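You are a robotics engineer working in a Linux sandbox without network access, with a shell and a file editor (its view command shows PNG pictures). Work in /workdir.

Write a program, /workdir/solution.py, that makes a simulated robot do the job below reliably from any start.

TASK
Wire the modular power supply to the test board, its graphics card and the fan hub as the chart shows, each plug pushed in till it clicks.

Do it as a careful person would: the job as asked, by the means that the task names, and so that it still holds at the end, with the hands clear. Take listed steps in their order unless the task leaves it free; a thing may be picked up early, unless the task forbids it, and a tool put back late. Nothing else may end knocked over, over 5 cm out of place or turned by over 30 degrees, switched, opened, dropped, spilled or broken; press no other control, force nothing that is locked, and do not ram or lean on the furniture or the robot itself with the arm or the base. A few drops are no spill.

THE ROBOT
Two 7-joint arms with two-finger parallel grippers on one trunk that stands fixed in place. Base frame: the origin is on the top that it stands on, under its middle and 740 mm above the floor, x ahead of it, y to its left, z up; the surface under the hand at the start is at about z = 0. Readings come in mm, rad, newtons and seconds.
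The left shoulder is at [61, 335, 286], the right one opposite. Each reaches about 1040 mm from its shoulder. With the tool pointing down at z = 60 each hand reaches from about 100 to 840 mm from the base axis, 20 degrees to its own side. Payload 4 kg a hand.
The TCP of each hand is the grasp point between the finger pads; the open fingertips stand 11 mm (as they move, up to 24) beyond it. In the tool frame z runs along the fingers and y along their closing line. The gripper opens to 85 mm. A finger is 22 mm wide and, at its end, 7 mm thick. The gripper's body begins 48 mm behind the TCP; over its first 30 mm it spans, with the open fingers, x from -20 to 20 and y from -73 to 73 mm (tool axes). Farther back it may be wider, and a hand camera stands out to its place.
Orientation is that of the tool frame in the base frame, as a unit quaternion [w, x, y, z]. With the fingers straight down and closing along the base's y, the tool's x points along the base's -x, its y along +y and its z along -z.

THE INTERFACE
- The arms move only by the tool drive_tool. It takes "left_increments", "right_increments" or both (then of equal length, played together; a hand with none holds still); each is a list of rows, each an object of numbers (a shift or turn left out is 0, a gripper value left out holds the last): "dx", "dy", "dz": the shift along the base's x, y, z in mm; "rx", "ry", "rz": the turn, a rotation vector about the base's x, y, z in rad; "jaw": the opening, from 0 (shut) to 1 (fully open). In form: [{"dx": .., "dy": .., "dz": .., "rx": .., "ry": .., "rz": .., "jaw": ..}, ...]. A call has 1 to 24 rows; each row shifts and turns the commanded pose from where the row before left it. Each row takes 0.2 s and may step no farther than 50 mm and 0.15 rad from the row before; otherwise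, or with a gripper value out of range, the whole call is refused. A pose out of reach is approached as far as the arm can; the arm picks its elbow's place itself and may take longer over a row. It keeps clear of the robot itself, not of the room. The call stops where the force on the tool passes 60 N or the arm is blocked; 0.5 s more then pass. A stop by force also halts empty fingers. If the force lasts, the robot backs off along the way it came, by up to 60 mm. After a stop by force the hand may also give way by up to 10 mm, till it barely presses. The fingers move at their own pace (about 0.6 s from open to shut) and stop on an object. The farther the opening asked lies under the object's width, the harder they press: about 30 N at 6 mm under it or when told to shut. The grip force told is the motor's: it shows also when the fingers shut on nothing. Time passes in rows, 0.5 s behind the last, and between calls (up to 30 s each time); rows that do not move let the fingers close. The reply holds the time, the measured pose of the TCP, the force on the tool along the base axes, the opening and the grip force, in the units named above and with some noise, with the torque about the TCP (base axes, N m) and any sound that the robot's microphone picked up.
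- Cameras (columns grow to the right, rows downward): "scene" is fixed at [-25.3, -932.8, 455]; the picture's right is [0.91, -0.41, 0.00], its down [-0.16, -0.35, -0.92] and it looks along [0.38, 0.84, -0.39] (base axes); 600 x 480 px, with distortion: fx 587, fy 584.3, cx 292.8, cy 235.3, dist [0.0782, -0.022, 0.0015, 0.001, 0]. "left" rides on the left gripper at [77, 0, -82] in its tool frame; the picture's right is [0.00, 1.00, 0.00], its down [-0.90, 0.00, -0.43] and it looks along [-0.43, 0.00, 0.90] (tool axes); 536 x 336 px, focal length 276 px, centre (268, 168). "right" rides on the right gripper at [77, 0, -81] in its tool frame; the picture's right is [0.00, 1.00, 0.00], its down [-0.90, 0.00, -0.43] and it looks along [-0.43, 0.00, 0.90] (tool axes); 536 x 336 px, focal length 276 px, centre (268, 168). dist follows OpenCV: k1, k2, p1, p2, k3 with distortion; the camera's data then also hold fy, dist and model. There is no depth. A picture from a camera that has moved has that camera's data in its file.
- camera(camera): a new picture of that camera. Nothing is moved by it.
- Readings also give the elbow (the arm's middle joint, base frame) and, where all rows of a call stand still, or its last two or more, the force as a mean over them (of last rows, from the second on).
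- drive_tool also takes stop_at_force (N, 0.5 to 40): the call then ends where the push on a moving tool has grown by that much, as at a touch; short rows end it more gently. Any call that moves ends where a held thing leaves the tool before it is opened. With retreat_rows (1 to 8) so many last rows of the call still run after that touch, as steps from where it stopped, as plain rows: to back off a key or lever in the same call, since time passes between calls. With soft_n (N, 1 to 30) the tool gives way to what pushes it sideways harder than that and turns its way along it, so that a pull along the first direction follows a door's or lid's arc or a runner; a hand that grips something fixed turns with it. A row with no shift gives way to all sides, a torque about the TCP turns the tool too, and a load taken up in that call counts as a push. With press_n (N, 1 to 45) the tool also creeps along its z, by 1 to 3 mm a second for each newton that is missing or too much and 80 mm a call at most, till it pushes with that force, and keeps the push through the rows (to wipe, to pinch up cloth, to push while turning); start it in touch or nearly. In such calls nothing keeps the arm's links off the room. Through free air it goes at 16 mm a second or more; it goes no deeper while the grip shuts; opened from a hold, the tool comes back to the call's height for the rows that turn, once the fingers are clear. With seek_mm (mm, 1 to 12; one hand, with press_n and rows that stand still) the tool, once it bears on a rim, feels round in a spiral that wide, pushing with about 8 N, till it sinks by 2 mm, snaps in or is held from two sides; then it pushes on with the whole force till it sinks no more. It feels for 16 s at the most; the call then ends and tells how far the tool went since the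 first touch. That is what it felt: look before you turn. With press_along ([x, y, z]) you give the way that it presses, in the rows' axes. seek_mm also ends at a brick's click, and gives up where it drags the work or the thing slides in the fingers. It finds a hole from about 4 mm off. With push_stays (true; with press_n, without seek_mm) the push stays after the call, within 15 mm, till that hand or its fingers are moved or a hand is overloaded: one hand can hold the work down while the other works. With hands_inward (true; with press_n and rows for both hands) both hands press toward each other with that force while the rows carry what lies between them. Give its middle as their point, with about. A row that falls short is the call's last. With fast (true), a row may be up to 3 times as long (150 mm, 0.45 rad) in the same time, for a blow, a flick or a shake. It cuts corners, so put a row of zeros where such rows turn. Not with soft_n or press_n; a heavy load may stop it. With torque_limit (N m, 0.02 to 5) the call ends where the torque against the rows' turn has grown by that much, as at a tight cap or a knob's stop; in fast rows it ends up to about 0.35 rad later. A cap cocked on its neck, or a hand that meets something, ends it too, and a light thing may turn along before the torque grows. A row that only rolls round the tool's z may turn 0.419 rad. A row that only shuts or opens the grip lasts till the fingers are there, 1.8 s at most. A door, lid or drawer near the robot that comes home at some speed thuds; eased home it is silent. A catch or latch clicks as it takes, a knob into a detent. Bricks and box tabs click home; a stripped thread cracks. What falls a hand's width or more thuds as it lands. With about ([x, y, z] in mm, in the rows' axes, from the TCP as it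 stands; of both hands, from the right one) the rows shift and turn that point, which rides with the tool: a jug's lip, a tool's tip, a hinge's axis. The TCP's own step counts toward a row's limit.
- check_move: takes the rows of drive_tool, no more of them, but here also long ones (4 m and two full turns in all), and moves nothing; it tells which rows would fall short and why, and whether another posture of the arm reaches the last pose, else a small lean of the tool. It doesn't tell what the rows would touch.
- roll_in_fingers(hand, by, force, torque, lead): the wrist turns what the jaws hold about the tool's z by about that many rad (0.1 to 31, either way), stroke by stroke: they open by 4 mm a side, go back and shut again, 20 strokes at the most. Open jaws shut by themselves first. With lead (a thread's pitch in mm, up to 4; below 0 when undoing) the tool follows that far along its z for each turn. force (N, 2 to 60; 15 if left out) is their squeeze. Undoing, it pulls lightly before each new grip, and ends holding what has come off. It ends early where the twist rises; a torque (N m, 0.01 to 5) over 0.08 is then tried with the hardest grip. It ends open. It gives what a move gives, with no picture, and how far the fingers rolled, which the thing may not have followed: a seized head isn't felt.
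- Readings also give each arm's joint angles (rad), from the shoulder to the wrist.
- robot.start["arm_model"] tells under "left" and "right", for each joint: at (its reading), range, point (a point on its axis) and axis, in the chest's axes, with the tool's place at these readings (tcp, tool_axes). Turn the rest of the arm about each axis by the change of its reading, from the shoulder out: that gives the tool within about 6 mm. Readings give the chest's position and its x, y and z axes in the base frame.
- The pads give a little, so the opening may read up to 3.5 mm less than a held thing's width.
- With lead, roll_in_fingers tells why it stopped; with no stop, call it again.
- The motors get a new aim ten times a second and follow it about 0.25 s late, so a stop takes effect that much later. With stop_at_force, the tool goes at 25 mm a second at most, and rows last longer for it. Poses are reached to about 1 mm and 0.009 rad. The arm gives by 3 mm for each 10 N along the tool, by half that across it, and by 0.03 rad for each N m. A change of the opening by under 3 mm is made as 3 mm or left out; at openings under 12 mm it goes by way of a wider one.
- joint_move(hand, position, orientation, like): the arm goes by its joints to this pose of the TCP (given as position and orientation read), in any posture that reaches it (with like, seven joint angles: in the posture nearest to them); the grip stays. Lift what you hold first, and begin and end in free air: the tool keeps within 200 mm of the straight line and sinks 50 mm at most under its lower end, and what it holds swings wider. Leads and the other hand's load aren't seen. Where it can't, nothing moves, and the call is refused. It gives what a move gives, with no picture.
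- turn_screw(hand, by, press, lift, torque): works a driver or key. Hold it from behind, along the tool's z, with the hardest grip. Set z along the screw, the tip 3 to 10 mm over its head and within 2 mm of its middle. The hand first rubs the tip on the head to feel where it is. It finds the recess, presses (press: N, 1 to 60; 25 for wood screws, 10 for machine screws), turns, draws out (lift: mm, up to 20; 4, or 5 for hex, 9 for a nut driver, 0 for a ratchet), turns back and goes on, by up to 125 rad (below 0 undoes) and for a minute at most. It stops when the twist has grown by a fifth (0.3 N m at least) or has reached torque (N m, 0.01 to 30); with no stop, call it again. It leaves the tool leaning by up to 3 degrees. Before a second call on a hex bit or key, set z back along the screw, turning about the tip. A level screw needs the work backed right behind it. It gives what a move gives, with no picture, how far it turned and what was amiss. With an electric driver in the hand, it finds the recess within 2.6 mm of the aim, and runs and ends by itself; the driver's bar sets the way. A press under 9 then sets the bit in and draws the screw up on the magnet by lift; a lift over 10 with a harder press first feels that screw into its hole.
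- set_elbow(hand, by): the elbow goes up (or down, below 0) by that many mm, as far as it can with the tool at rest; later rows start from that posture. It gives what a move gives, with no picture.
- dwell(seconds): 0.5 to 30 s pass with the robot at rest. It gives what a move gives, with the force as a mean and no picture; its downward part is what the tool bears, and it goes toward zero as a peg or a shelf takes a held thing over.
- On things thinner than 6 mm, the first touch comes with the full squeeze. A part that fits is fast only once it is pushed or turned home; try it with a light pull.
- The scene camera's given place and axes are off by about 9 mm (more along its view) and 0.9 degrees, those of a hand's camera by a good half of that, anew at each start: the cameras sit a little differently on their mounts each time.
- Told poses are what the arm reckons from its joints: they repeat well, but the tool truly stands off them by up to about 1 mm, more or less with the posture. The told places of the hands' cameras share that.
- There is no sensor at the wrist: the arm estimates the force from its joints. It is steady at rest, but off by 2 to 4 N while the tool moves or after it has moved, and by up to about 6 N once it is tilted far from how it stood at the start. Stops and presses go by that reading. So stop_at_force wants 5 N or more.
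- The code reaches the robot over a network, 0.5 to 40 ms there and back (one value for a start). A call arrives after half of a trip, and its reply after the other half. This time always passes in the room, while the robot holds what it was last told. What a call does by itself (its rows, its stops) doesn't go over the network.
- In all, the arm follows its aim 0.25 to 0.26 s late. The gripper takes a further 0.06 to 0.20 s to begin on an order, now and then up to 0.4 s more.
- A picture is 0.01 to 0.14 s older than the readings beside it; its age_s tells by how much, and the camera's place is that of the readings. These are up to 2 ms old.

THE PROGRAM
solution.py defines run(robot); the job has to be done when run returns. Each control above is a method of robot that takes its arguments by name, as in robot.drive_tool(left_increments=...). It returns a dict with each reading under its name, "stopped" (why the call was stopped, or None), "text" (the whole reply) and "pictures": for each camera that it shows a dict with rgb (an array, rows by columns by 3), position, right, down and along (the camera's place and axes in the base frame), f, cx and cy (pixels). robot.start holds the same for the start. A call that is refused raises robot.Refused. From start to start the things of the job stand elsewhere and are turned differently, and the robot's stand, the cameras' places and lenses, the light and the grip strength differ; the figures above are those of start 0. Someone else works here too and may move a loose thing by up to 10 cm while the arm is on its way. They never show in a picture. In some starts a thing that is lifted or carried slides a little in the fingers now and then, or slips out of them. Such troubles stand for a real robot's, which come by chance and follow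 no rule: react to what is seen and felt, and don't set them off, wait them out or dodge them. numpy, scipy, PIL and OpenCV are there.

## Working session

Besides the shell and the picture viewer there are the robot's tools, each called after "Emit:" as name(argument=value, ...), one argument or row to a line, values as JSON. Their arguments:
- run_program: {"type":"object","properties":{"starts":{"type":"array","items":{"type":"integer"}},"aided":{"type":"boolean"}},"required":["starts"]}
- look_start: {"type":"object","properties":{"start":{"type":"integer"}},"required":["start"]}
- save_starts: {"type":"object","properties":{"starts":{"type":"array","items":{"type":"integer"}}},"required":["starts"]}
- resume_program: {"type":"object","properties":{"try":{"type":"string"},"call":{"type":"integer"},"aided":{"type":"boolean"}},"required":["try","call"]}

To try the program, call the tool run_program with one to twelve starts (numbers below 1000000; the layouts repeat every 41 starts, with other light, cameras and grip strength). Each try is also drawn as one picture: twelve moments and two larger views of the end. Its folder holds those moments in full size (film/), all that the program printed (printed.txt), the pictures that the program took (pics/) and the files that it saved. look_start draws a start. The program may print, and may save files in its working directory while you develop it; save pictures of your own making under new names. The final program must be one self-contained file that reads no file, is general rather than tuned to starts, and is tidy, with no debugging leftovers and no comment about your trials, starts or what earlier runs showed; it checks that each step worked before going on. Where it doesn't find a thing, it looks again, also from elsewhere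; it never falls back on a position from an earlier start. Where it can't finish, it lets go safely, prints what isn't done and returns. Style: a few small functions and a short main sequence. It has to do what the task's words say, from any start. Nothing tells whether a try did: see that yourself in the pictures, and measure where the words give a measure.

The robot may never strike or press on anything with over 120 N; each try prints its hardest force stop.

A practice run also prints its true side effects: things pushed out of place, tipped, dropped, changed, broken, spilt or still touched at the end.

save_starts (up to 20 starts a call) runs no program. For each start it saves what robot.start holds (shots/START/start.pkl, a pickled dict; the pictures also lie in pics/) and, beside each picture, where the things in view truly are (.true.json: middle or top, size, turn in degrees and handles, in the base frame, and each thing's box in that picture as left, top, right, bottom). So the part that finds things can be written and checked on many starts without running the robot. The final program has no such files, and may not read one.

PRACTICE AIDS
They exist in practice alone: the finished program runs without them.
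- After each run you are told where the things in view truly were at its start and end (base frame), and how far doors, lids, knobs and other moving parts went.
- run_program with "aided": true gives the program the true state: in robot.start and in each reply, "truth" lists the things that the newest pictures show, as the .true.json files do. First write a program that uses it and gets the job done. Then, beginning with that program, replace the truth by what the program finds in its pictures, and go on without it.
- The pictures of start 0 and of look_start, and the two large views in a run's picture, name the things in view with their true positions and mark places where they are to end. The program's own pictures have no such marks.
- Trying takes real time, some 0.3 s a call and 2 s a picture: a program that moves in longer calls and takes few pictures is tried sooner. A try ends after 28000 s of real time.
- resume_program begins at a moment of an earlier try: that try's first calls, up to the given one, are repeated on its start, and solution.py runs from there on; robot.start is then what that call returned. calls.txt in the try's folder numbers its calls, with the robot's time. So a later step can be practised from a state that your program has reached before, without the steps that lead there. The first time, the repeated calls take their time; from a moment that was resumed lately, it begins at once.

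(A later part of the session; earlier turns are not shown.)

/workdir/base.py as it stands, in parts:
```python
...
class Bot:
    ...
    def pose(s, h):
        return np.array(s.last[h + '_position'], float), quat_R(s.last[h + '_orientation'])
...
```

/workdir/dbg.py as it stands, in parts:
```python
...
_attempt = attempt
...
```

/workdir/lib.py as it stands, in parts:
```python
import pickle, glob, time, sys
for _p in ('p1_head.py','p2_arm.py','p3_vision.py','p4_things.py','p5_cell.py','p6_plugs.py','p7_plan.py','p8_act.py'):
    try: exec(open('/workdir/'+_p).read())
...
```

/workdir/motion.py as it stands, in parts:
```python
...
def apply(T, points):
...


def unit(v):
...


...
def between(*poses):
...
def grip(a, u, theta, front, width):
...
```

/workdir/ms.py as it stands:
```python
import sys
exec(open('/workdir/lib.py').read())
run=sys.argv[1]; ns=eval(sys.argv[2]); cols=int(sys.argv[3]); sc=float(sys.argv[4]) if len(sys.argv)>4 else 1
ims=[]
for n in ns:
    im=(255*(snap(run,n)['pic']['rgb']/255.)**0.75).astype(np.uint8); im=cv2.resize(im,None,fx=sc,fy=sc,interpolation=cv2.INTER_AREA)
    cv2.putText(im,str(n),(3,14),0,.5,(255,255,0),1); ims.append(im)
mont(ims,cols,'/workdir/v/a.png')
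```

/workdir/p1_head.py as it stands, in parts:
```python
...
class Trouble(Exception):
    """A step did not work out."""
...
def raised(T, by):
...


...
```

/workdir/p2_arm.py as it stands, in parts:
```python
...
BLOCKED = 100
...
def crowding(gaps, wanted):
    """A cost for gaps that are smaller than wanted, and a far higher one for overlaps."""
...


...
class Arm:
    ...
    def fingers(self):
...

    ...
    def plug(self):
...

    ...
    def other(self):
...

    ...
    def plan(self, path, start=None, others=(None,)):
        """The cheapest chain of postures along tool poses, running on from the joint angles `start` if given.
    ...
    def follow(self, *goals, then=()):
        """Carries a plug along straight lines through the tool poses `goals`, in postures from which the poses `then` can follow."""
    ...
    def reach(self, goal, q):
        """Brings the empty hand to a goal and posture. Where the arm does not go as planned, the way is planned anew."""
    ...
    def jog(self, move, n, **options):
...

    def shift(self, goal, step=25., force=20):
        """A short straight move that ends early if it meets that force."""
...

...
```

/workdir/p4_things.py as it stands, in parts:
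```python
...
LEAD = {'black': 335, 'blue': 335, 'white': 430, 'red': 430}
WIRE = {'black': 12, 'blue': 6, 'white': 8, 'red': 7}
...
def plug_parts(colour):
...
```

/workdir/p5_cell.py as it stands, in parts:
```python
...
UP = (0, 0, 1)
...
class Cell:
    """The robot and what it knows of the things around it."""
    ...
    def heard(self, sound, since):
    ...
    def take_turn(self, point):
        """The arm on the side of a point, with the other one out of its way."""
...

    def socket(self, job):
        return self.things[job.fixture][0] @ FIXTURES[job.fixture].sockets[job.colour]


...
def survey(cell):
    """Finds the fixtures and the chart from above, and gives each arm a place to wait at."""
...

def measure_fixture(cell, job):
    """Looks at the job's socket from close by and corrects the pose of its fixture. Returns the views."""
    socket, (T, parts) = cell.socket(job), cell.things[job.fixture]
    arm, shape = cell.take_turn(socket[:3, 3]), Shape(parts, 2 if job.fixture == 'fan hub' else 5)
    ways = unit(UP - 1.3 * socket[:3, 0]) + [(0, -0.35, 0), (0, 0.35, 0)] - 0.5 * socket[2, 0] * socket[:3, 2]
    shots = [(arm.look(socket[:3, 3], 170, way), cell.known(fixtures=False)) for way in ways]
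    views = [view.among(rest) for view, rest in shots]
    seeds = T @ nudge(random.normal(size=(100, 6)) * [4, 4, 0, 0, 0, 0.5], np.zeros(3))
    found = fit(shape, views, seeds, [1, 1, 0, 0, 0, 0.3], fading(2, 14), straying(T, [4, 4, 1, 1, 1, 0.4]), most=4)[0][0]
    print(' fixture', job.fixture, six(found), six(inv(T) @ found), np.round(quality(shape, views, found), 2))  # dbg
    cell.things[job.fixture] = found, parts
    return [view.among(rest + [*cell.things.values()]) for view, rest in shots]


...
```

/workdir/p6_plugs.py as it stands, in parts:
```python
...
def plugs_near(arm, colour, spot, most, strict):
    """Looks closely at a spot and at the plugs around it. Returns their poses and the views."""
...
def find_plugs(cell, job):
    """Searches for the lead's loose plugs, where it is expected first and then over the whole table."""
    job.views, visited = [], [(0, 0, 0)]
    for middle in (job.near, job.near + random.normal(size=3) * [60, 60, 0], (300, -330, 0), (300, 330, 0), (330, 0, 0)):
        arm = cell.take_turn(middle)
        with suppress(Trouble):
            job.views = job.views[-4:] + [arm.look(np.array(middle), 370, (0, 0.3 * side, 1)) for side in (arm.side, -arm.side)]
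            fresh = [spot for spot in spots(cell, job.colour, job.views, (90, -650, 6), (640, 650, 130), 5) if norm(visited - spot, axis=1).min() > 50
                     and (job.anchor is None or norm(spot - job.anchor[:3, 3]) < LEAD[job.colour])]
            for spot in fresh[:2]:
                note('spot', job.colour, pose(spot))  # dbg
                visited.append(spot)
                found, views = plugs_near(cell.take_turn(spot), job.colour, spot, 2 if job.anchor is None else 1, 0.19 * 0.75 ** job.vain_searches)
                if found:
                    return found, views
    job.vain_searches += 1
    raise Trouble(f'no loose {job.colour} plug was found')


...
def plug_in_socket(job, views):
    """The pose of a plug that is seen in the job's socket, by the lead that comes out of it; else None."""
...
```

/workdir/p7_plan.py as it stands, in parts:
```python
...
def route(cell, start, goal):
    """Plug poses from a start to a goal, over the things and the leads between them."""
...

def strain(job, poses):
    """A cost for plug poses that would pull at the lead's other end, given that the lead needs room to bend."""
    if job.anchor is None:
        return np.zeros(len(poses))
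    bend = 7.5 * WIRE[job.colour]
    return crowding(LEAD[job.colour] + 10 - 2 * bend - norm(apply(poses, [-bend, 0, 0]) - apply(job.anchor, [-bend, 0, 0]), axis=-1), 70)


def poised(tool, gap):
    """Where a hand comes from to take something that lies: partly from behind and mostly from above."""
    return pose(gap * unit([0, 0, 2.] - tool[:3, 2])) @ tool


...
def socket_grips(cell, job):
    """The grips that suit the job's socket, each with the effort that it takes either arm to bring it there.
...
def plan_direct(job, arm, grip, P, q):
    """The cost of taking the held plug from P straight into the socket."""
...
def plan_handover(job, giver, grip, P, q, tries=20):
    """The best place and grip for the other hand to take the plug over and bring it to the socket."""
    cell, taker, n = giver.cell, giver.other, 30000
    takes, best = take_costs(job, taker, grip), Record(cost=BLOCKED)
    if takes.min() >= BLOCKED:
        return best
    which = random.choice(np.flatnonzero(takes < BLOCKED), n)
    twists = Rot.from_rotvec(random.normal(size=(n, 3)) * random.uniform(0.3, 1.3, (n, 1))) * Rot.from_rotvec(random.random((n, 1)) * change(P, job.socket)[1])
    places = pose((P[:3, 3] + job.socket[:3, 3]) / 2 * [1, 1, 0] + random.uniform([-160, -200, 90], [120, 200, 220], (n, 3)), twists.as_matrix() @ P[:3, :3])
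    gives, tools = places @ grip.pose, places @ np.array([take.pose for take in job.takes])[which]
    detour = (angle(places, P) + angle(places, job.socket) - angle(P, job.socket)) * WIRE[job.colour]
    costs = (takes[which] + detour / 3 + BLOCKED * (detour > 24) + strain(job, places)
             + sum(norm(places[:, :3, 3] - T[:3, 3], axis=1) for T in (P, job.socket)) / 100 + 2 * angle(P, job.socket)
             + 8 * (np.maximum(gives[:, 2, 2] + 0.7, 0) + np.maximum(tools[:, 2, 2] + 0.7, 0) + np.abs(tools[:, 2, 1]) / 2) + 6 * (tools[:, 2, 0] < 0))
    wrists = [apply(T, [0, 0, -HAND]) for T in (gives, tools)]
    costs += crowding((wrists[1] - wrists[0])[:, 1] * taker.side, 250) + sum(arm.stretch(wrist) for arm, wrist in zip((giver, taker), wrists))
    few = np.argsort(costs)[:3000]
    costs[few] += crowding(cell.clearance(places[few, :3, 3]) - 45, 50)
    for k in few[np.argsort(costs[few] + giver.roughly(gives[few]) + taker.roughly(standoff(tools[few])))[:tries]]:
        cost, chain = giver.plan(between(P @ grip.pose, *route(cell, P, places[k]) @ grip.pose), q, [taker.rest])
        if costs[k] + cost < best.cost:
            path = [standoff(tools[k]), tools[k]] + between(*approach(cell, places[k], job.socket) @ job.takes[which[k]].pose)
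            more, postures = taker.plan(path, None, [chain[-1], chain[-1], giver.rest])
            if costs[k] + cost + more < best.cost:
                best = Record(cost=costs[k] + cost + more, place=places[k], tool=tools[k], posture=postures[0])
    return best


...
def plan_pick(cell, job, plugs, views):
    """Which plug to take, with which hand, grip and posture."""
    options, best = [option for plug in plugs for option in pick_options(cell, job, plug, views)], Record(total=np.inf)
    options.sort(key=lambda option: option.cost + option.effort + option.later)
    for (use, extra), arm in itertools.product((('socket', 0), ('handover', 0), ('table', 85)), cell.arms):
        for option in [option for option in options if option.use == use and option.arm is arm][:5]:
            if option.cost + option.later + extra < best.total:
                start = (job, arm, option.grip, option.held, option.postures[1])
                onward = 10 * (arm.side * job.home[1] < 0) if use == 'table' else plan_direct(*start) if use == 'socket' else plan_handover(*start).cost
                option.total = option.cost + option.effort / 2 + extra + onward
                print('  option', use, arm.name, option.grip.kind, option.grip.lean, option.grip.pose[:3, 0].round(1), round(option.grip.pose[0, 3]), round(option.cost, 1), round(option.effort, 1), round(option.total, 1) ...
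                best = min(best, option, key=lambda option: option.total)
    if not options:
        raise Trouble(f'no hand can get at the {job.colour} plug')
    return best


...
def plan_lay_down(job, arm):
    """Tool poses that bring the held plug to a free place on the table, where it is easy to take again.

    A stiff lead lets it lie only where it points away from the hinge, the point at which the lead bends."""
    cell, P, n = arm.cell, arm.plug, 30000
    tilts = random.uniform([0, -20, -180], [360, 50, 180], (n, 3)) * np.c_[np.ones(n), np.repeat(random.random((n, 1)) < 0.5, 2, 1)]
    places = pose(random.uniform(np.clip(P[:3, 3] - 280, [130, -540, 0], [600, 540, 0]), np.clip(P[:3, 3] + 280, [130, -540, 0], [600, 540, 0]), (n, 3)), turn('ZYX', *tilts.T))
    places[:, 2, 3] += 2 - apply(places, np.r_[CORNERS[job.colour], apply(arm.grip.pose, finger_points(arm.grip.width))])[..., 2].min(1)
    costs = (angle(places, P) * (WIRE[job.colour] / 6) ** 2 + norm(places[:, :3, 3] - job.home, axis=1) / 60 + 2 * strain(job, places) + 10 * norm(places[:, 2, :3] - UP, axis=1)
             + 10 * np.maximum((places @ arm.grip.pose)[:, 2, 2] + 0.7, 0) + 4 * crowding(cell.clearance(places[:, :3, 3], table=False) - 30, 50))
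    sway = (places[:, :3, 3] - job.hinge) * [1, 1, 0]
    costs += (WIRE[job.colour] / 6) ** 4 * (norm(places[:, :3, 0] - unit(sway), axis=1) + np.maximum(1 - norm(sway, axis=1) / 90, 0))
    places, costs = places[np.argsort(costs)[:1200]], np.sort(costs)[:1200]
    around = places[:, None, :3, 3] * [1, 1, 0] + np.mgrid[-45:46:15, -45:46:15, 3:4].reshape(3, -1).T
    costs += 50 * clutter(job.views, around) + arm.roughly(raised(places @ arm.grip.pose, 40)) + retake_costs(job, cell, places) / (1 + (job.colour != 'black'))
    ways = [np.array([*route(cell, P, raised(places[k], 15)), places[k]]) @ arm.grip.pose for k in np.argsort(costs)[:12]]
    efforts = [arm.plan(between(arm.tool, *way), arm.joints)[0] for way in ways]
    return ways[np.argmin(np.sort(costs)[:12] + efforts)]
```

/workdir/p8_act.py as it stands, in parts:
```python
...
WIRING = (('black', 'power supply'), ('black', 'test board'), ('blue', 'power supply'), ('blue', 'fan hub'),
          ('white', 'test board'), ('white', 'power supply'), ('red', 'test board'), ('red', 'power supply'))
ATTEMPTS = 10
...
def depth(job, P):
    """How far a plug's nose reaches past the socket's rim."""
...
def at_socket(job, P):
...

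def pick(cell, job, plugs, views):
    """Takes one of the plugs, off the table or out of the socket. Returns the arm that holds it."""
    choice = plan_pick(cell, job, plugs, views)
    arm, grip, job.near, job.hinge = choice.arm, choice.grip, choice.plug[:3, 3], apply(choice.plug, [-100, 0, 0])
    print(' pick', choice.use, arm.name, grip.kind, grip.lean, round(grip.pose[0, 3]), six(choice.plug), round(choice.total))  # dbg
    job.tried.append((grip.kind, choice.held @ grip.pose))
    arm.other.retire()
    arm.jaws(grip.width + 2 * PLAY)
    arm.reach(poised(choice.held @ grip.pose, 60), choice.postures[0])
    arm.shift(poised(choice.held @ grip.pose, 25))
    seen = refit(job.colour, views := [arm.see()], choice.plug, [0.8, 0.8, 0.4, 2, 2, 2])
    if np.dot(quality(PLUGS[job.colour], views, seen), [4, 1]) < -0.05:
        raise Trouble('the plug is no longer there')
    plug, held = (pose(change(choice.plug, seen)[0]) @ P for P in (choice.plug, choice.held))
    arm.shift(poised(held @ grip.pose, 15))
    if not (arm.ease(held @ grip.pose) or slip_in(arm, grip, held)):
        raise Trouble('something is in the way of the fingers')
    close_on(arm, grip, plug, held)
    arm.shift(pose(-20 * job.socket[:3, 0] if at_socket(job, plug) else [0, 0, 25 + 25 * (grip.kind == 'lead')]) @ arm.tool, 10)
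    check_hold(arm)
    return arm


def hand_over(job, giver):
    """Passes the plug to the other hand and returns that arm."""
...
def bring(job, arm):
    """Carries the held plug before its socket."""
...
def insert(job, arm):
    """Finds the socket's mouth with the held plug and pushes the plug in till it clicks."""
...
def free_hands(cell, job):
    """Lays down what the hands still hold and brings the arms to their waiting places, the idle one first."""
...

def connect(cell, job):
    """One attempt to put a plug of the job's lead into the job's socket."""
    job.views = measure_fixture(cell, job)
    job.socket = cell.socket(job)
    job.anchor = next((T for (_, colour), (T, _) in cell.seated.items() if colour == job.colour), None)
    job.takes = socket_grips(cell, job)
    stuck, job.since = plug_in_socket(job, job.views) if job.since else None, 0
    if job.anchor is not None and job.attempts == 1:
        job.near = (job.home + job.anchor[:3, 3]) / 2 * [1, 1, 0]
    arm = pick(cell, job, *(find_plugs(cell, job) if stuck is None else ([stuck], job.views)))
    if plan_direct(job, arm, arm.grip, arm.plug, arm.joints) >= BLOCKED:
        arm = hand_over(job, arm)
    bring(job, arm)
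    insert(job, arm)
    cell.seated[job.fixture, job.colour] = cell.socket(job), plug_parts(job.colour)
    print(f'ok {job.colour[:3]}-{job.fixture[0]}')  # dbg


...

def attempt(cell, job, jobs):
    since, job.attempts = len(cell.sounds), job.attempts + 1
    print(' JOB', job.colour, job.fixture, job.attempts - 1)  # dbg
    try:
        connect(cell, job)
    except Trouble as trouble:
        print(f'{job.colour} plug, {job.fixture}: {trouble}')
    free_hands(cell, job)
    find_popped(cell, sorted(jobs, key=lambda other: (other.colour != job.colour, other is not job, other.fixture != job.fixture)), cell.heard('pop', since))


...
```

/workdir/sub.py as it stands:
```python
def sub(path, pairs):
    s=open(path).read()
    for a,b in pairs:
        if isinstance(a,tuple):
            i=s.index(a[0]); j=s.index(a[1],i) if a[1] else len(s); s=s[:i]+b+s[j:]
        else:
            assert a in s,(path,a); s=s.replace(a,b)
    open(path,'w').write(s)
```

View /workdir/v/a.png

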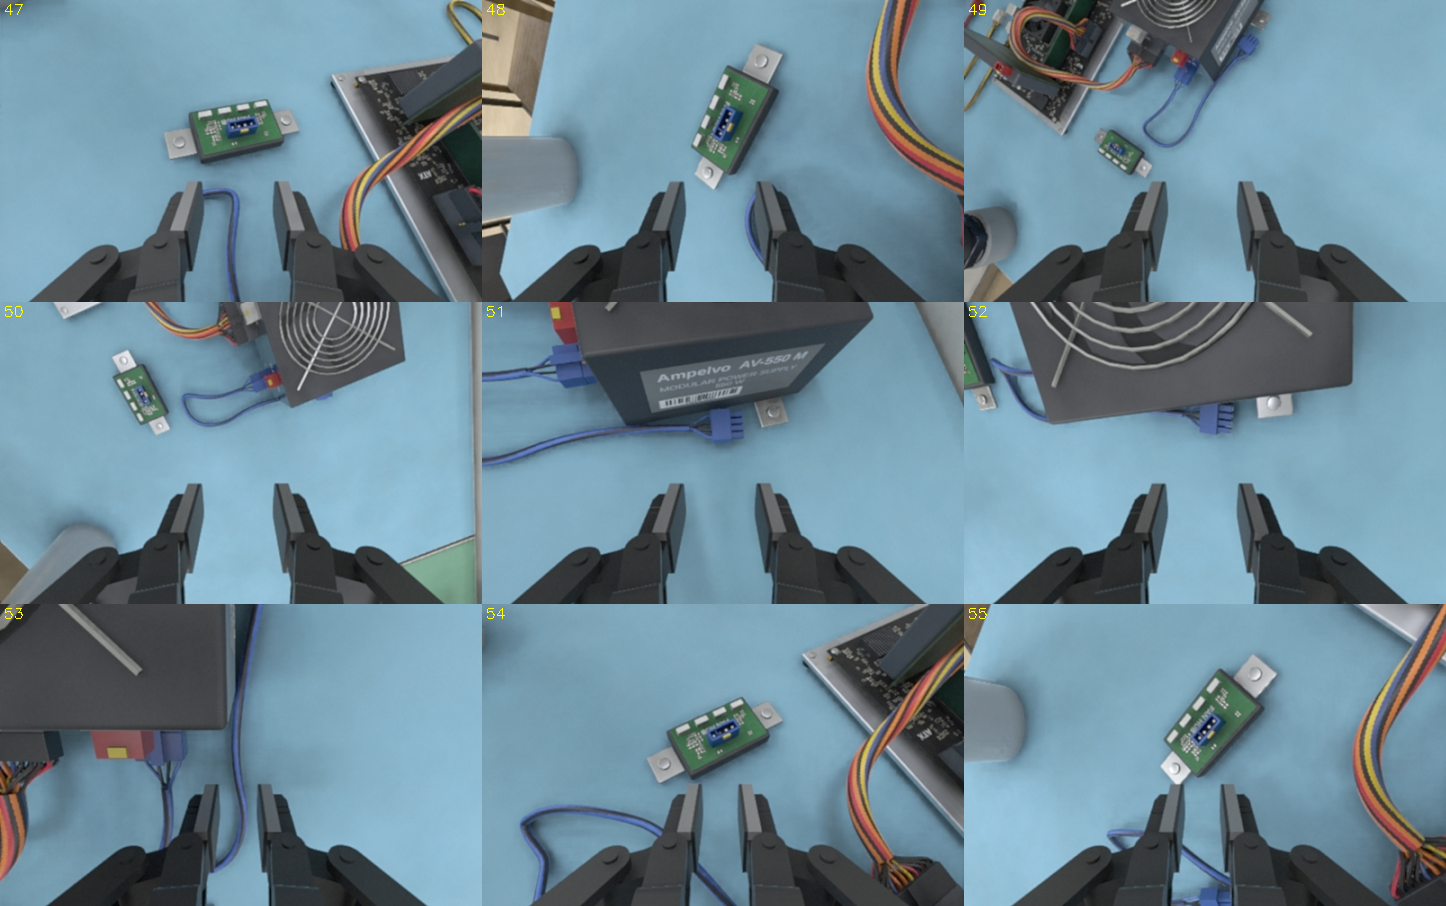

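```bash
cd /workdir; f(){ sed -E "s/ T \[[^]]*\]//; s/, /,/g; s/'head pan[^]]*\],?//; s/ q \[[^]]*\]//; s/,'press_along': \[[^]]*\]//" | grep -v "^  option" | cut -c1-170; }; L=runs/042_start192/log.txt; n=$(grep -n "#805 " $L | cut -d: -f1); sed -n "$((n-26)),$((n+6))p" $L | f; echo ......; n=$(grep -n "#1264 " $L | cut -d: -f1); sed -n "$((n-42)),$((n+22))p" $L | f
```

```text
    #783 jm l 1542.1 [383.9,179.6,363.2] e 0.7 dq 0.04 F [0.0,-1.2,-1.0] w 35.9  
    #784 jm l 1544.1 [394.4,47.5,327.8] e 0.6 dq 0.01 F [1.0,0.0,-1.2] w 35.9  
    #785 jm l 1546.1 [361.7,-77.1,286.6] e 0.7 dq 0.01 F [3.9,-1.5,-1.9] w 35.9  
    #786 snap 110 right
    #787 snap 111 left
  refit red [417.  -83.9 212.4] [ 44  21 -38] [ 0.3  0.7 -0.7 -0.2 -4.8 -0.6] 88 89 [0.15 0.56] | truth-est [-0.6  0.   1.2] yaw 64.0 tilt 65 z [201.0,235.0]
    #788 dr l 1549.5 [386.7,-79.3,253.8] F [0.7,-2.0,-2.1] w 36.3 0.0 {'stop_at_force': 20}  
    #789 snap 112 right
    #790 snap 113 left
  refit red [417.3 -83.9 212.4] [ 44  21 -38] [ 0.1 -0.3  0.  -0.2 -0.1  0.3] 71 71 [0.18 0.42] | truth-est [-0.7  0.3  1.3] yaw 64.0 tilt 65 z [201.0,235.0]
    #791 dr l 1551.7 [393.2,-83.7,243.0] F [1.3,-1.0,-3.7] w 36.3 0.0 {'stop_at_force': 20}  
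  take 20 [-0.9 -0.  -0.3] -5 [3.6]
    #792 dr l 1553.2 [397.9,-88.5,232.4] F [0.1,-0.2,-1.2] w 35.9 0.1 {'stop_at_force': 8}  
    #793 dr l 1554.3 [396.4,-89.6,232.5] F [-0.8,-1.7,-0.3] w 15.2 45.1   
    #794 dr r 1555.2 [443.5,-91.2,225.1] F [4.1,1.5,-1.2] w 22.6 0.0   
    #795 dr r 1556.5 [458.5,-93.1,237.3] F [-0.5,0.7,1.7] w 22.6 0.0 {'stop_at_force': 20}  
    #796 dr r 1559.4 [483.6,-128.6,278.2] F [1.6,1.6,1.2] w 22.6 0.1 {'stop_at_force': 12}  
    #797 jm r 1562.0 [487.2,-227.1,292.3] e 0.6 dq 0.08 F [0.8,1.4,-0.2] w 22.6  
    #798 jm r 1564.7 [473.1,-306.6,310.3] e 0.7 dq 0.08 F [-0.4,1.3,1.7] w 22.6  
    #799 jm r 1567.1 [441.9,-384.0,336.3] e 0.4 dq 0.07 F [0.3,1.3,0.6] w 22.6  
    #800 jm r 1569.8 [392.8,-453.3,362.8] e 0.2 dq 0.06 F [-0.8,1.2,1.4] w 22.6  
    #801 jm r 1572.2 [327.1,-509.4,385.5] e 0.3 dq 0.05 F [-0.1,0.2,1.0] w 22.6  
    #802 jm r 1574.6 [250.1,-550.0,399.9] e 0.1 dq 0.07 F [2.3,0.8,1.2] w 22.6  
    #803 jm l 1576.8 [383.3,-133.9,190.3] e 2.2 dq 0.02 F [-0.1,3.3,-3.0] w 15.2  
    #804 jm l 1578.7 [365.4,-155.0,144.2] e 28.4 dq 0.05 F [-13.3,27.6,-2.5] w 15.2  
red plug,power supply: no free way for the left arm
    #805 jm l 1590.1 [365.6,-155.2,176.5] e 0.7 dq 0.02 F [1.7,-0.2,-0.4] w 14.8  {'heard': 'pop'}
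    #806 jm l 1592.4 [296.3,-70.9,176.4] e 0.7 dq 0.03 F [1.2,0.2,-0.5] w 14.8  
    #807 jm l 1594.4 [226.7,13.7,176.2] e 0.4 dq 0.02 F [1.6,-0.5,-0.2] w 14.8  
    #808 jm l 1596.3 [157.2,98.0,176.1] e 0.5 dq 0.04 F [1.2,-0.9,-0.9] w 14.8  
    #809 jm l 1597.7 [158.0,97.8,109.3] e 0.9 dq 0.03 F [-0.1,-1.1,0.3] w 14.8  
    #810 jm l 1599.0 [157.2,97.9,43.4] e 0.4 dq 0.02 F [0.2,0.2,1.1] w 14.8  
 laid [164.5 122.2  12.8  -0.    0.   75.4]
......
    #1227 jm l 2480.8 [414.8,207.1,220.4] e 0.5 dq 0.04 F [-0.2,0.2,-2.1] w 24.8  
    #1228 jm l 2483.2 [425.3,201.6,218.1] e 0.6 dq 0.03 F [-0.2,-0.3,-2.0] w 24.8  
    #1229 jm l 2485.4 [434.2,194.2,216.1] e 0.9 dq 0.02 F [-1.2,0.7,-2.3] w 24.8  
    #1230 jm l 2487.7 [441.1,186.5,213.1] e 0.3 dq 0.02 F [-0.8,1.0,-2.1] w 24.8  
    #1231 jm l 2489.3 [423.5,189.2,110.7] e 0.2 dq 0.02 F [-0.5,-0.2,-1.5] w 24.8  
    #1232 dr l 2491.2 [417.0,189.2,76.3] F [-0.4,0.0,-1.2] w 24.8 0.1 {'stop_at_force': 20}  
    #1233 snap 182 left
  refit red [391.6 182.3  34. ] [ 33 -30  53] [-0.1  1.3 -0.  -0.1 -0.2  1. ] -5 -3 [0.15 0.05] | truth-est [ 0.5 -1.5  0.6] yaw 64.0 tilt 120 z [12.0,48.0]
    #1234 dr l 2492.8 [414.8,191.1,67.0] F [0.1,0.1,-0.7] w 24.8 0.1 {'stop_at_force': 20}  
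    #1235 dr l 2494.3 [411.8,191.1,52.4] F [0.0,0.7,-2.6] w 24.8 0.0 {'stop_at_force': 8}  
    #1236 dr l 2495.4 [411.8,191.2,52.3] F [-0.1,0.7,-2.6] w 11.8 44.6   
    #1237 dr l 2496.9 [410.9,191.2,77.6] F [-1.7,0.4,-3.7] w 11.8 44.9 {'stop_at_force': 20}  
 handover 16 [ 327.5 -146.   154.    15.4   -1.4   42.8]
    #1238 jm l 2502.8 [411.5,190.7,179.3] e 1.2 dq 0.03 F [-1.0,0.7,-3.5] w 11.8  
    #1239 jm l 2504.0 [390.6,83.8,175.8] e 0.9 dq 0.01 F [0.5,0.5,-2.8] w 11.8  
    #1240 jm l 2505.2 [369.9,-22.8,172.6] e 0.8 dq 0.01 F [-1.6,0.9,-4.0] w 11.8  
    #1241 jm l 2506.6 [348.7,-129.9,168.8] e 1.1 dq 0.03 F [-0.4,1.2,-5.2] w 11.8  
    #1242 jm l 2507.3 [348.5,-129.6,163.2] e 0.7 dq 0.03 F [0.7,-0.1,-3.8] w 11.8  
    #1243 dr r 2508.4 [249.7,-549.8,399.9] F [-0.9,0.1,0.0] w 35.5 0.0   
    #1244 jm r 2509.9 [362.7,-384.1,315.9] e 0.6 dq 0.07 F [-1.6,-1.2,1.9] w 35.5  
    #1245 jm r 2511.8 [316.9,-180.5,229.5] e 0.8 dq 0.05 F [0.5,0.1,1.7] w 35.5  
    #1246 snap 183 left
    #1247 snap 184 right
  refit red [ 327.5 -147.   154.6] [41 -7 14] [-0.2 -0.1  1.   0.  -0.3 -1.3] 58 52 [0.14 0.52] | truth-est [ 0.   0.  -0.3] yaw 44.0 tilt 99 z [144.0,167.0]
    #1248 dr r 2515.1 [326.0,-163.3,195.4] F [-1.4,0.4,2.4] w 35.5 0.0 {'stop_at_force': 20}  
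    #1249 snap 185 left
    #1250 snap 186 right
  refit red [ 327.7 -147.1  155.1] [ 40 -10  14] [ 0.1 -0.   0.4  0.4 -3.4  0.3] 45 46 [0.14 0.36] | truth-est [ 0.   0.2 -0.3] yaw 44.0 tilt 99 z [144.0,167.0]
    #1251 dr r 2517.4 [321.1,-161.7,182.1] F [-0.4,0.4,0.3] w 35.5 0.2 {'stop_at_force': 20}  
  take -10 [-1.  -0.   0.2] -4 [5.6]
    #1252 dr r 2518.7 [320.5,-158.8,170.8] F [-1.0,1.0,0.8] w 35.5 0.0 {'stop_at_force': 8}  
    #1253 dr r 2524.2 [319.3,-158.4,170.9] F [-1.3,3.3,2.4] w 18.1 44.9   
    #1254 dr l 2525.3 [348.6,-129.5,163.6] F [0.6,-0.4,-4.0] w 25.5 0.2   
    #1255 dr l 2527.1 [370.4,-114.2,179.9] F [-0.8,-0.2,-5.6] w 25.5 0.0 {'stop_at_force': 20}  
    #1256 dr l 2530.0 [406.6,-94.2,223.1] F [-0.1,-0.3,-5.2] w 25.5 0.2 {'stop_at_force': 12}  
    #1257 jm l 2532.7 [396.3,-26.8,282.9] e 0.6 dq 0.01 F [0.7,0.4,-3.2] w 25.5  
    #1258 jm l 2535.3 [379.9,50.7,338.7] e 0.4 dq 0.04 F [1.0,-0.4,-3.2] w 25.5  
    #1259 jm l 2538.0 [355.2,136.3,385.2] e 0.4 dq 0.07 F [1.9,-1.1,-1.9] w 25.5  
    #1260 jm l 2540.7 [322.7,226.4,414.0] e 0.3 dq 0.14 F [1.0,-1.5,-2.2] w 25.5  
    #1261 jm l 2543.4 [285.9,317.0,419.7] e 0.4 dq 0.03 F [-0.1,-0.8,-1.3] w 25.5  
    #1262 jm l 2546.0 [250.3,399.9,399.7] e 0.4 dq 0.04 F [0.4,-1.7,-1.9] w 25.5  
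    #1263 jm r 2548.1 [352.8,-169.8,161.6] e 0.3 dq 0.07 F [-0.5,3.0,0.2] w 17.8  
    #1264 jm r 2550.1 [384.9,-180.6,153.3] e 0.4 dq 0.06 F [-0.7,2.2,3.2] w 17.0  {'heard': 'pop'}
    #1265 jm r 2551.5 [384.7,-181.0,81.5] e 0.6 dq 0.11 F [-0.9,0.6,1.3] w 17.0  
    #1266 snap 187 right
  sockets [-4.6 -0.6 -4.6]
  refit red [ 395.7 -183.1   63.5] [1 0 0] [ 0.4 -0.7  0.2 -0.3  0.2  1.4] 28 34 [0.21 0.2 ] | truth-est [ 1.1  0.2 -0.3] yaw 0.0 tilt 89 z [58.0,72.0]
  ready red [ 395.7 -183.1   63.5] [1 0 0] | truth-est [ 1.1  0.2 -0.3] yaw 0.0 tilt 89 z [58.0,72.0]
    #1267 dr r 2553.7 [394.2,-176.9,77.5] F [0.4,2.0,1.3] w 17.0 44.5 {'stop_at_force': 20}  
    #1268 dr r 2556.7 [406.9,-176.6,77.3] F [-1.2,0.4,1.3] w 17.0 44.3 {'stop_at_force': 6} stopped in row 11 (right hand): the force on the tool changed by as much as wa
    #1269 dr r 2558.6 [407.3,-176.8,77.0] F [-12.6,0.9,2.0] w 16.6 44.9 {'press_n': 12}  
 rim 4.5
    #1270 dr r 2559.8 [394.0,-176.7,77.9] F [1.1,0.8,0.7] w 17.0 44.8 {'stop_at_force': 20}  
    #1271 dr r 2560.7 [393.2,-184.1,76.5] F [0.3,2.3,1.4] w 17.0 44.8 {'stop_at_force': 20}  
    #1272 dr r 2563.8 [407.0,-185.8,77.6] F [-1.6,1.3,0.1] w 16.6 44.6 {'stop_at_force': 6} stopped in row 12 (right hand): the force on the tool changed by as much as wa
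    #1273 dr r 2565.8 [407.4,-185.7,77.3] F [-11.7,0.1,4.7] w 16.6 45.3 {'press_n': 12}  
 rim 4.7
    #1274 dr r 2566.6 [404.8,-186.0,77.4] F [-1.7,1.2,1.6] w 17.0 45.2 {'stop_at_force': 20}  
    #1275 dr r 2567.3 [404.6,-181.0,77.4] F [-1.4,0.1,1.6] w 17.0 45.2 {'stop_at_force': 20}  
    #1276 dr r 2568.0 [404.1,-180.2,77.3] F [-0.5,0.0,1.0] w 17.0 44.8 {'stop_at_force': 20}  
    #1277 dr r 2569.9 [407.3,-180.3,77.5] F [-11.5,1.4,3.0] w 16.6 44.2 {'press_n': 12}  
 hop 0 0 -0.0 [0.7 0.1]
    #1278 dr r 2570.8 [404.7,-180.7,77.7] F [0.3,1.4,0.4] w 16.6 44.9 {'stop_at_force': 20}  
    #1279 dr r 2571.5 [404.7,-180.9,78.8] F [-0.1,-0.5,0.0] w 16.6 44.5 {'stop_at_force': 20}  
    #1280 dr r 2572.2 [404.7,-180.9,78.7] F [-0.3,0.4,1.5] w 16.6 44.7 {'stop_at_force': 20}  
```

```bash
cd /workdir; L=runs/042_start192/log.txt; grep -n "^ JOB red\| snap \| pick\| laid\|plug red" $L | sed -n '/JOB red test board 0/,$p' | sed -E 's/^[0-9]+: +//; s/#[0-9]+ snap ([0-9]+) (.).*/\1\2/' | cut -c1-75 | tr '\n' '|' | cut -c1-3500; python3 ms.py 042_start192 "[95,96,97,98,103,104,105,106,107,109,110,111]" 3 0.9
```

```text
JOB red test board 0|82l|83l|84l|85l|86l|87l|88l|89l|plug red [448.4 374.3   5.3] [-33   1   2] 0.2 0.41 0.84 | truth-est [ 0.8 |plug red [419.7 333.7   5.4] [-35  -1   2] -0.2 0.4 0.77 | truth-est [ 0.2 |pick handover left nose -10 17 [419.7 333.7   5.4   1.3  -1.4 -35.3] 81|90l|91l|92r|93l|94r|95r|JOB red power supply 0|96r|97r|98l|99l|100l|101l|plug red [386.6 200.5  10.9] [  88   32 -140] 0.7 0.33 0.69 | truth-est [ 0|pick table left body 160 -15 [ 386.6  200.5   10.9 -124.4  -96.6   72.4] 14|102l|JOB red power supply 1|103r|104r|105l|106l|107l|108l|plug red [309.4 195.7  10. ] [  98   21 -130] -1.2 0.37 0.72 | truth-est [ |pick handover right flat 20 8 [ 309.4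  195.7   10.  -105.8 -101.9   69.6] 1|109r|110r|111l|112r|113l|laid [164.5 122.2  12.8  -0.    0.   75.4]|114l|115l|JOB red test board 1|116l|117l|118l|119l|120l|121l|122l|123l|plug red [167.2 126.1   8.1] [ 74  21 -12] 0.3 0.34 0.76 | truth-est [ 0.1 |plug red [118.2 107.2   9.3] [  41    2 -166] -0.3 0.39 0.71 | truth-est [ |pick socket left body 60 -27 [167.2 126.1   8.1 -23.8  10.4  75.4] 59|124l|125l|126l|127r|JOB red power supply 2|128r|129r|130l|131l|132l|133l|134l|135l|plug red [319.   -7.8  37.2] [ 59   6 165] 0.0 0.12 0.44 | truth-est [ 3.2 |plug red [387.9  -8.9  51.1] [162  59  27] 0.0 0.18 -0.09 | truth-est [59.8|136r|137r|138r|139r|140l|141l|142r|143r|144r|145r|plug red [306.2 -33.3  54. ] [-101   22  -32] 0.0 0.17 0.35 | truth-est [ -|plug red [314.2 -16.   34. ] [-115  -14  123] 0.0 0.16 0.26 | truth-est [ 5|146r|147r|148r|149r|plug red [320.1  -6.   28. ] [ 58  22 121] 0.0 0.2 0.5 | truth-est [-0.1  0|plug red [319.2  -8.1  34.3] [  57   15 -163] 0.0 0.16 0.5 | truth-est [3.7|150l|151l|152l|153l|154l|155l|plug red [299.2  12.9 125.6] [113  42 -82] 0.0 0.16 0.16 | truth-est [ 7.9 |plug red [296.   16.1 118.3] [93 11 12] 0.0 0.16 0.16 | truth-est [ 3.2 -1.|156r|157r|158r|159r|plug red [303.8 -34.7  89.1] [-77  45 130] 0.0 0.17 0.15 | truth-est [-50.2|plug red [324.7  35.8  79.5] [ -91   27 -110] 0.0 0.14 -0.03 | truth-est [ |160r|161r|JOB red power supply 3|162r|163r|164l|165l|166r|167r|plug red [318.   -6.9  39.9] [ 90   1 -22] 0.0 0.28 0.53 | truth-est [  1.8|pick table left lead 0 -70 [318.   -6.9  39.9 -18.2 -17.   88.7] 126|168l|JOB red power supply 4|169r|170r|171r|172r|173r|174r|plug red [323.   -5.8  28.9] [ 63  20 124] 0.0 0.24 0.37 | truth-est [0.4 0|pick table left lead 45 -58 [323.   -5.8  28.9  98.2  73.4  15.4] 130|175l|laid [384.9 259.5  12.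  113.2  82.2 -32.9]|JOB red power supply 5|176r|177r|178l|179l|180l|181l|plug red [392.5 182.   33.1] [ 33 -29  53] 0.0 0.31 0.61 | truth-est [ 0.4 |pick handover left nose -50 28 [392.5 182.   33.1  59.  -11.5  43.4] 82|182l|183l|184r|185l|186r|187r|188l|189l|JOB red test board 2|190l|191l|192l|193l|194r|195r|plug red [ 425.6 -182.5   63.2] [-4 -5  0] 0.0 0.3 0.63 | truth-est [ 0.4 -|plug red [ 389.  -176.5   58.5] [-167   13   17] 0.0 0.19 0.34 | truth-est |plug red [ 425.3 -130.2   71.8] [82 -3 68] 0.0 0.28 0.04 | truth-est [-43.9|pick socket left body 60 -27 [ 425.6 -182.5   63.2   -0.5   -5.    -3.5] 92|196l|JOB red test board 3|197l|198l|199r|200r|201r|202r|plug red [387.7 -61.9   8.6] [-132   12  103] -1.0 0.35 0.72 | truth-est [ |plug red [388.  -62.4  15.1] [-132  -13  109] 0.0 0.26 0.56 | truth-est [-0|plug red [417.  -40.7  11.8] [147   7  93] 0.0 0.22 0.11 | truth-est [ 21.5|JOB red test board 4|203l|204l|205r|206r|207r|208r|plug red [387.9 -61.9   8.7] [-132   12  107] -1.2 0.37 0.67 | truth-est 
```

View /workdir/v/a.png

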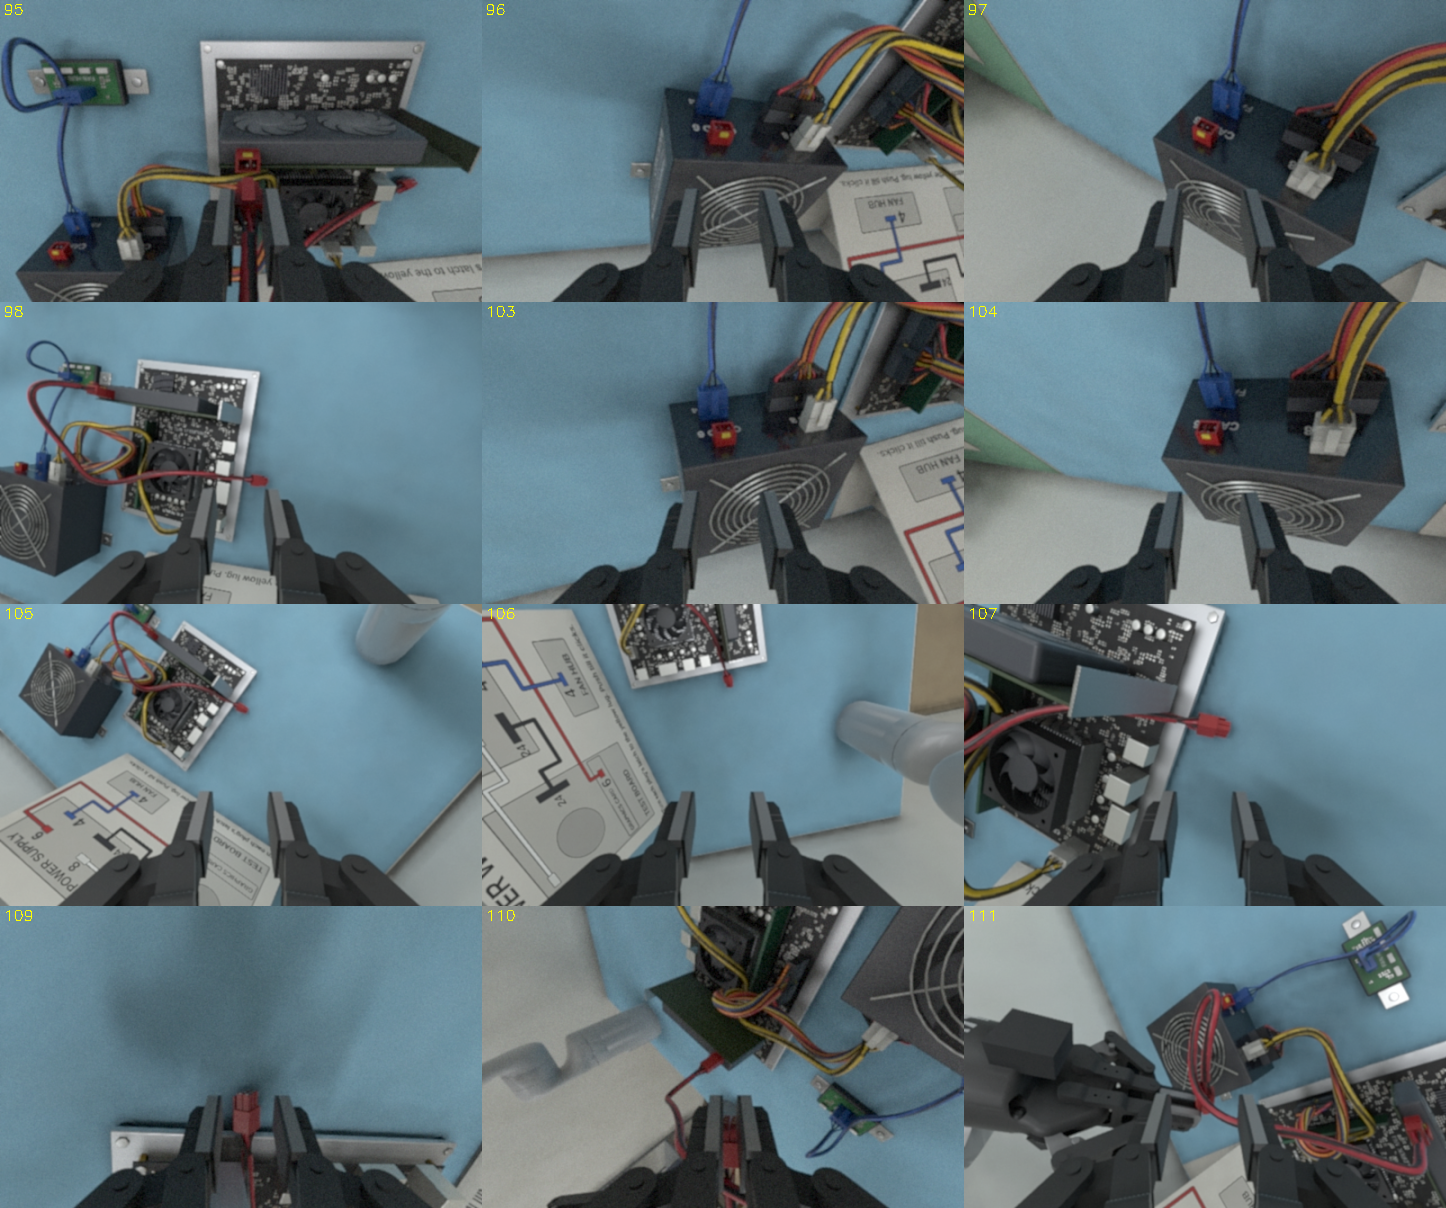

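```bash
cd /workdir; mkdir -p bak/c11; cp p*.py dbg.py bak/c11/; cat > e.py <<'E'
from sub import sub
sub('p5_cell.py', [
('''def measure_fixture(cell, job):
    """Looks at the job's socket from close by and corrects the pose of its fixture. Returns the views."""
''','''def measure_fixture(cell, job, slant=0.5):
    """Looks at the job's socket from close by, slanting off its axis, and corrects the pose of its fixture. Returns the views."""
'''),
("""    ways = unit(UP - 1.3 * socket[:3, 0]) + [(0, -0.35, 0), (0, 0.35, 0)] - 0.5 * socket[2, 0] * socket[:3, 2]
""","""    ways = unit(UP - 0.65 / slant * socket[:3, 0]) + [(0, -0.35, 0), (0, 0.35, 0)] - slant * socket[2, 0] * socket[:3, 2]
"""),
])
sub('p6_plugs.py', [
('''    """Searches for the lead's loose plugs, where it is expected first and then over the whole table."""
''','''    """Searches for the lead's loose plugs, where it is expected first and then over the whole table. Yields them with their views."""
'''),
("""                found, views = plugs_near(cell.take_turn(spot), job.colour, spot, 2 if job.anchor is None else 1, 0.19 * 0.75 ** job.vain_searches)
                if found:
                    return found, views
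    job.vain_searches += 1
    raise Trouble(f'no loose {job.colour} plug was found')
""","""                yield plugs_near(cell.take_turn(spot), job.colour, spot, 2 if job.anchor is None else 1, 0.19 * 0.75 ** job.vain_searches)
"""),
])
sub('p7_plan.py', [
(('def strain(job, poses):','def poised'),'''def carried_part(grip):
    """The pose, in the plug's frame, of what goes with the hand: the plug itself, or the piece of lead in the fingers."""
    return grip.pose if grip.kind == 'lead' else pose()


def strain(job, grip, poses):
    """A cost for plug poses that would pull at the lead's other end, given that the lead needs room to bend."""
    if job.anchor is None:
        return np.zeros(len(poses))
    bend = 7.5 * WIRE[job.colour]
    held, spare = (grip.pose[:3, 3], -15) if grip.kind == 'lead' else ([-bend, 0, 0], 10)
    return crowding(LEAD[job.colour] + spare - bend - norm(held) - norm(apply(poses, held) - apply(job.anchor, [-bend, 0, 0]), axis=-1), 70)


'''),
('strain(job, places)\n','strain(job, grip, places)\n'),
('2 * strain(job, places) +','2 * strain(job, arm.grip, places) +'),
(('''    ways = [np.array([*route(cell, P, raised(places[k], 15))''',None),'''    part = arm.grip.pose if arm.grip.kind == 'lead' else pose()
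    ways = [np.array([*route(cell, P @ part, raised(places[k] @ part, 15)) @ inv(part), places[k]]) for k in np.argsort(costs)[:12]]
    efforts = [arm.plan(between(arm.tool, *way @ arm.grip.pose), arm.joints)[0] + strain(job, arm.grip, way).max() for way in ways]
    return ways[np.argmin(np.sort(costs)[:12] + efforts)] @ arm.grip.pose
'''),
(('def carried_part','def strain'),''),
('''    """Which plug to take, with which hand, grip and posture."""
''','''    """Which plug to take, with which hand, grip and posture; None if no hand can get at one."""
'''),
("""    if not options:
        raise Trouble(f'no hand can get at the {job.colour} plug')
    return best
""","""    return best if options else None
"""),
])
sub('p8_act.py', [
('''def pick(cell, job, plugs, views):
    """Takes one of the plugs, off the table or out of the socket. Returns the arm that holds it."""
    choice = plan_pick(cell, job, plugs, views)
''','''def pick(cell, job, finds):
    """Takes the first of the plugs found that a hand can get at, off the table or out of the socket. Returns the arm that holds it."""
    choice = next(filter(None, (plan_pick(cell, job, plugs, views) for plugs, views in finds)), None)
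    if choice is None:
        job.vain_searches += 1
        raise Trouble('no loose plug was found that a hand can get at')
'''),
("""    arm.shift(pose(-20 * job.socket[:3, 0] if at_socket(job, plug) else [0, 0, 25 + 25 * (grip.kind == 'lead')]) @ arm.tool, 10)
""","""    if at_socket(job, plug):
        arm.jog(-26 * job.socket[:3, 0], 10)
    else:
        arm.shift(raised(arm.tool, 50 if grip.kind == 'lead' else 25), 10)
"""),
(('def connect(cell, job):',None),'''def prepare(cell, job):
    """Looks at the job's socket and works out the grips that suit it."""
    job.views = measure_fixture(cell, job)
    job.socket = cell.socket(job)
    job.anchor = next((T for (_, colour), (T, _) in cell.seated.items() if colour == job.colour), None)
    job.takes = socket_grips(cell, job)


def connect(cell, job):
    """One attempt to put a plug of the job's lead into the job's socket."""
    prepare(cell, job)
    stuck, job.since = plug_in_socket(job, job.views) if job.since else None, 0
    if job.anchor is not None and job.attempts == 1:
        job.near = (job.home + job.anchor[:3, 3]) / 2 * [1, 1, 0]
    arm = pick(cell, job, find_plugs(cell, job) if stuck is None else [([stuck], job.views)])
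    if plan_direct(job, arm, arm.grip, arm.plug, arm.joints) >= BLOCKED:
        arm = hand_over(job, arm)
    bring(job, arm)
    insert(job, arm)
    cell.seated[job.fixture, job.colour] = cell.socket(job), plug_parts(job.colour)
    print(f'ok {job.colour[:3]}-{job.fixture[0]}')  # dbg


def lift_clear(cell, job):
    """Unplugs the job's plug and lifts its whole lead over to the free table, to bring the other plug within reach."""
    del cell.seated[job.fixture, job.colour]
    prepare(cell, job)
    arm = pick(cell, job, [([job.socket], job.views)])
    if arm.shift(raised(arm.tool, LEAD[job.colour] + 50 - arm.plug[2, 3]), force=12)['stopped']:
        raise Trouble('the lead is caught')
    job.hinge = job.home * [1, 1.45, 0]
    arm.follow(pose((job.hinge - arm.plug[:3, 3]) * [1, 1, 0]) @ arm.tool)
    job.views = []


def check_seats(cell, jobs, count):
    """Looks at the jobs' plugs in turn, till so many are found that have come out of their sockets."""
    for job in jobs:
        if count > 0 and (seat := cell.seated.pop((job.fixture, job.colour), None)):
            with suppress(Trouble):
                print(' CHECK', job.colour, job.fixture, count)  # dbg
                views = measure_fixture(cell, job, 1.1)
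                job.socket = cell.socket(job)
                P = plug_in_socket(job, views)
                if count < 9 and (P is None or depth(job, P) < 6):
                    print(f'the {job.colour} plug came out of the {job.fixture}')
                    count, job.near = count - 1, job.socket[:3, 3]
                    continue
            cell.seated[job.fixture, job.colour] = seat


def attempt(cell, step, job, jobs):
    """Tries a step, clears the hands, and looks for any plug that was heard coming out meanwhile."""
    since, job.attempts = len(cell.sounds), job.attempts + 1
    print(' JOB', job.colour, job.fixture, job.attempts - 1, step.__name__)  # dbg
    try:
        step(cell, job)
    except Trouble as trouble:
        print(f'{job.colour} plug, {job.fixture}: {trouble}')
    free_hands(cell, job)
    nearest = sorted(jobs, key=lambda other: (other.colour != job.colour, other is not job, other.fixture != job.fixture))
    check_seats(cell, nearest, cell.heard('pop', since) - (step is lift_clear))


def work_on(cell, job, jobs):
    """Tries a job once. A lead that is wired is looked over; one whose loose end keeps failing is laid out anew."""
    mate = next(other for other in jobs if other.colour == job.colour and other is not job)
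    attempt(cell, connect, job, jobs)
    job.failures += not cell.done(job)
    if cell.done(job) and cell.done(mate) and not job.checked:
        job.checked = mate.checked = True
        check_seats(cell, [job, mate], 99)
        free_hands(cell, job)
    elif cell.done(mate) and not cell.done(job) and job.failures + 2 * job.vain_searches >= 6:
        attempt(cell, lift_clear, mate, jobs)
        job.failures, job.vain_searches, job.near = 0, 0, mate.near


def run(robot):
    cell, jobs = Cell(robot), []
    for colour, fixture in WIRING:
        home = np.array([330., 300 if colour in ('white', 'red') else -300, 0])
        jobs.append(Record(colour=colour, fixture=fixture, home=home, near=home, tried=[], attempts=0, failures=0, vain_searches=0, since=0, checked=False))
    try:
        survey(cell)
        while due := [job for job in jobs if not cell.done(job) and job.attempts < ATTEMPTS]:
            work_on(cell, max(due, key=lambda job: job.since), jobs)
    except Trouble as trouble:
        print(trouble)
    for job in jobs:
        if not cell.done(job):
            print(f'Not done: the {job.colour} plug is not in the {job.fixture}.')
'''),
])
sub('p5_cell.py', [
("""    def socket(self, job):
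""","""    def done(self, job):
        return (job.fixture, job.colour) in self.seated

    def socket(self, job):
"""),
])
sub('dbg.py', [
("""def attempt(cell, job, jobs):
    if job.attempts >= 6: raise Trouble('abort')
    _attempt(cell, job, jobs)""","""def attempt(cell, step, job, jobs):
    if job.attempts >= 9: raise Trouble('abort')
    _attempt(cell, step, job, jobs)"""),
])
E
python3 e.py; grep -n "job.views" p*.py
```

```text
p6_plugs.py:68:    job.views, visited = [], [(0, 0, 0)]
p6_plugs.py:72:            job.views = job.views[-4:] + [arm.look(np.array(middle), 370, (0, 0.3 * side, 1)) for side in (arm.side, -arm.side)]
p6_plugs.py:73:            fresh = [spot for spot in spots(cell, job.colour, job.views, (90, -650, 6), (640, 650, 130), 5) if norm(visited - spot, axis=1).min() > 50
p7_plan.py:275:    costs += 50 * clutter(job.views, around) + arm.roughly(raised(places @ arm.grip.pose, 40)) + retake_costs(job, cell, places) / (1 + (job.colour != 'black'))
p8_act.py:321:    job.views = measure_fixture(cell, job)
p8_act.py:330:    stuck, job.since = plug_in_socket(job, job.views) if job.since else None, 0
p8_act.py:333:    arm = pick(cell, job, find_plugs(cell, job) if stuck is None else [([stuck], job.views)])
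p8_act.py:346:    arm = pick(cell, job, [([job.socket], job.views)])
p8_act.py:351:    job.views = []
```

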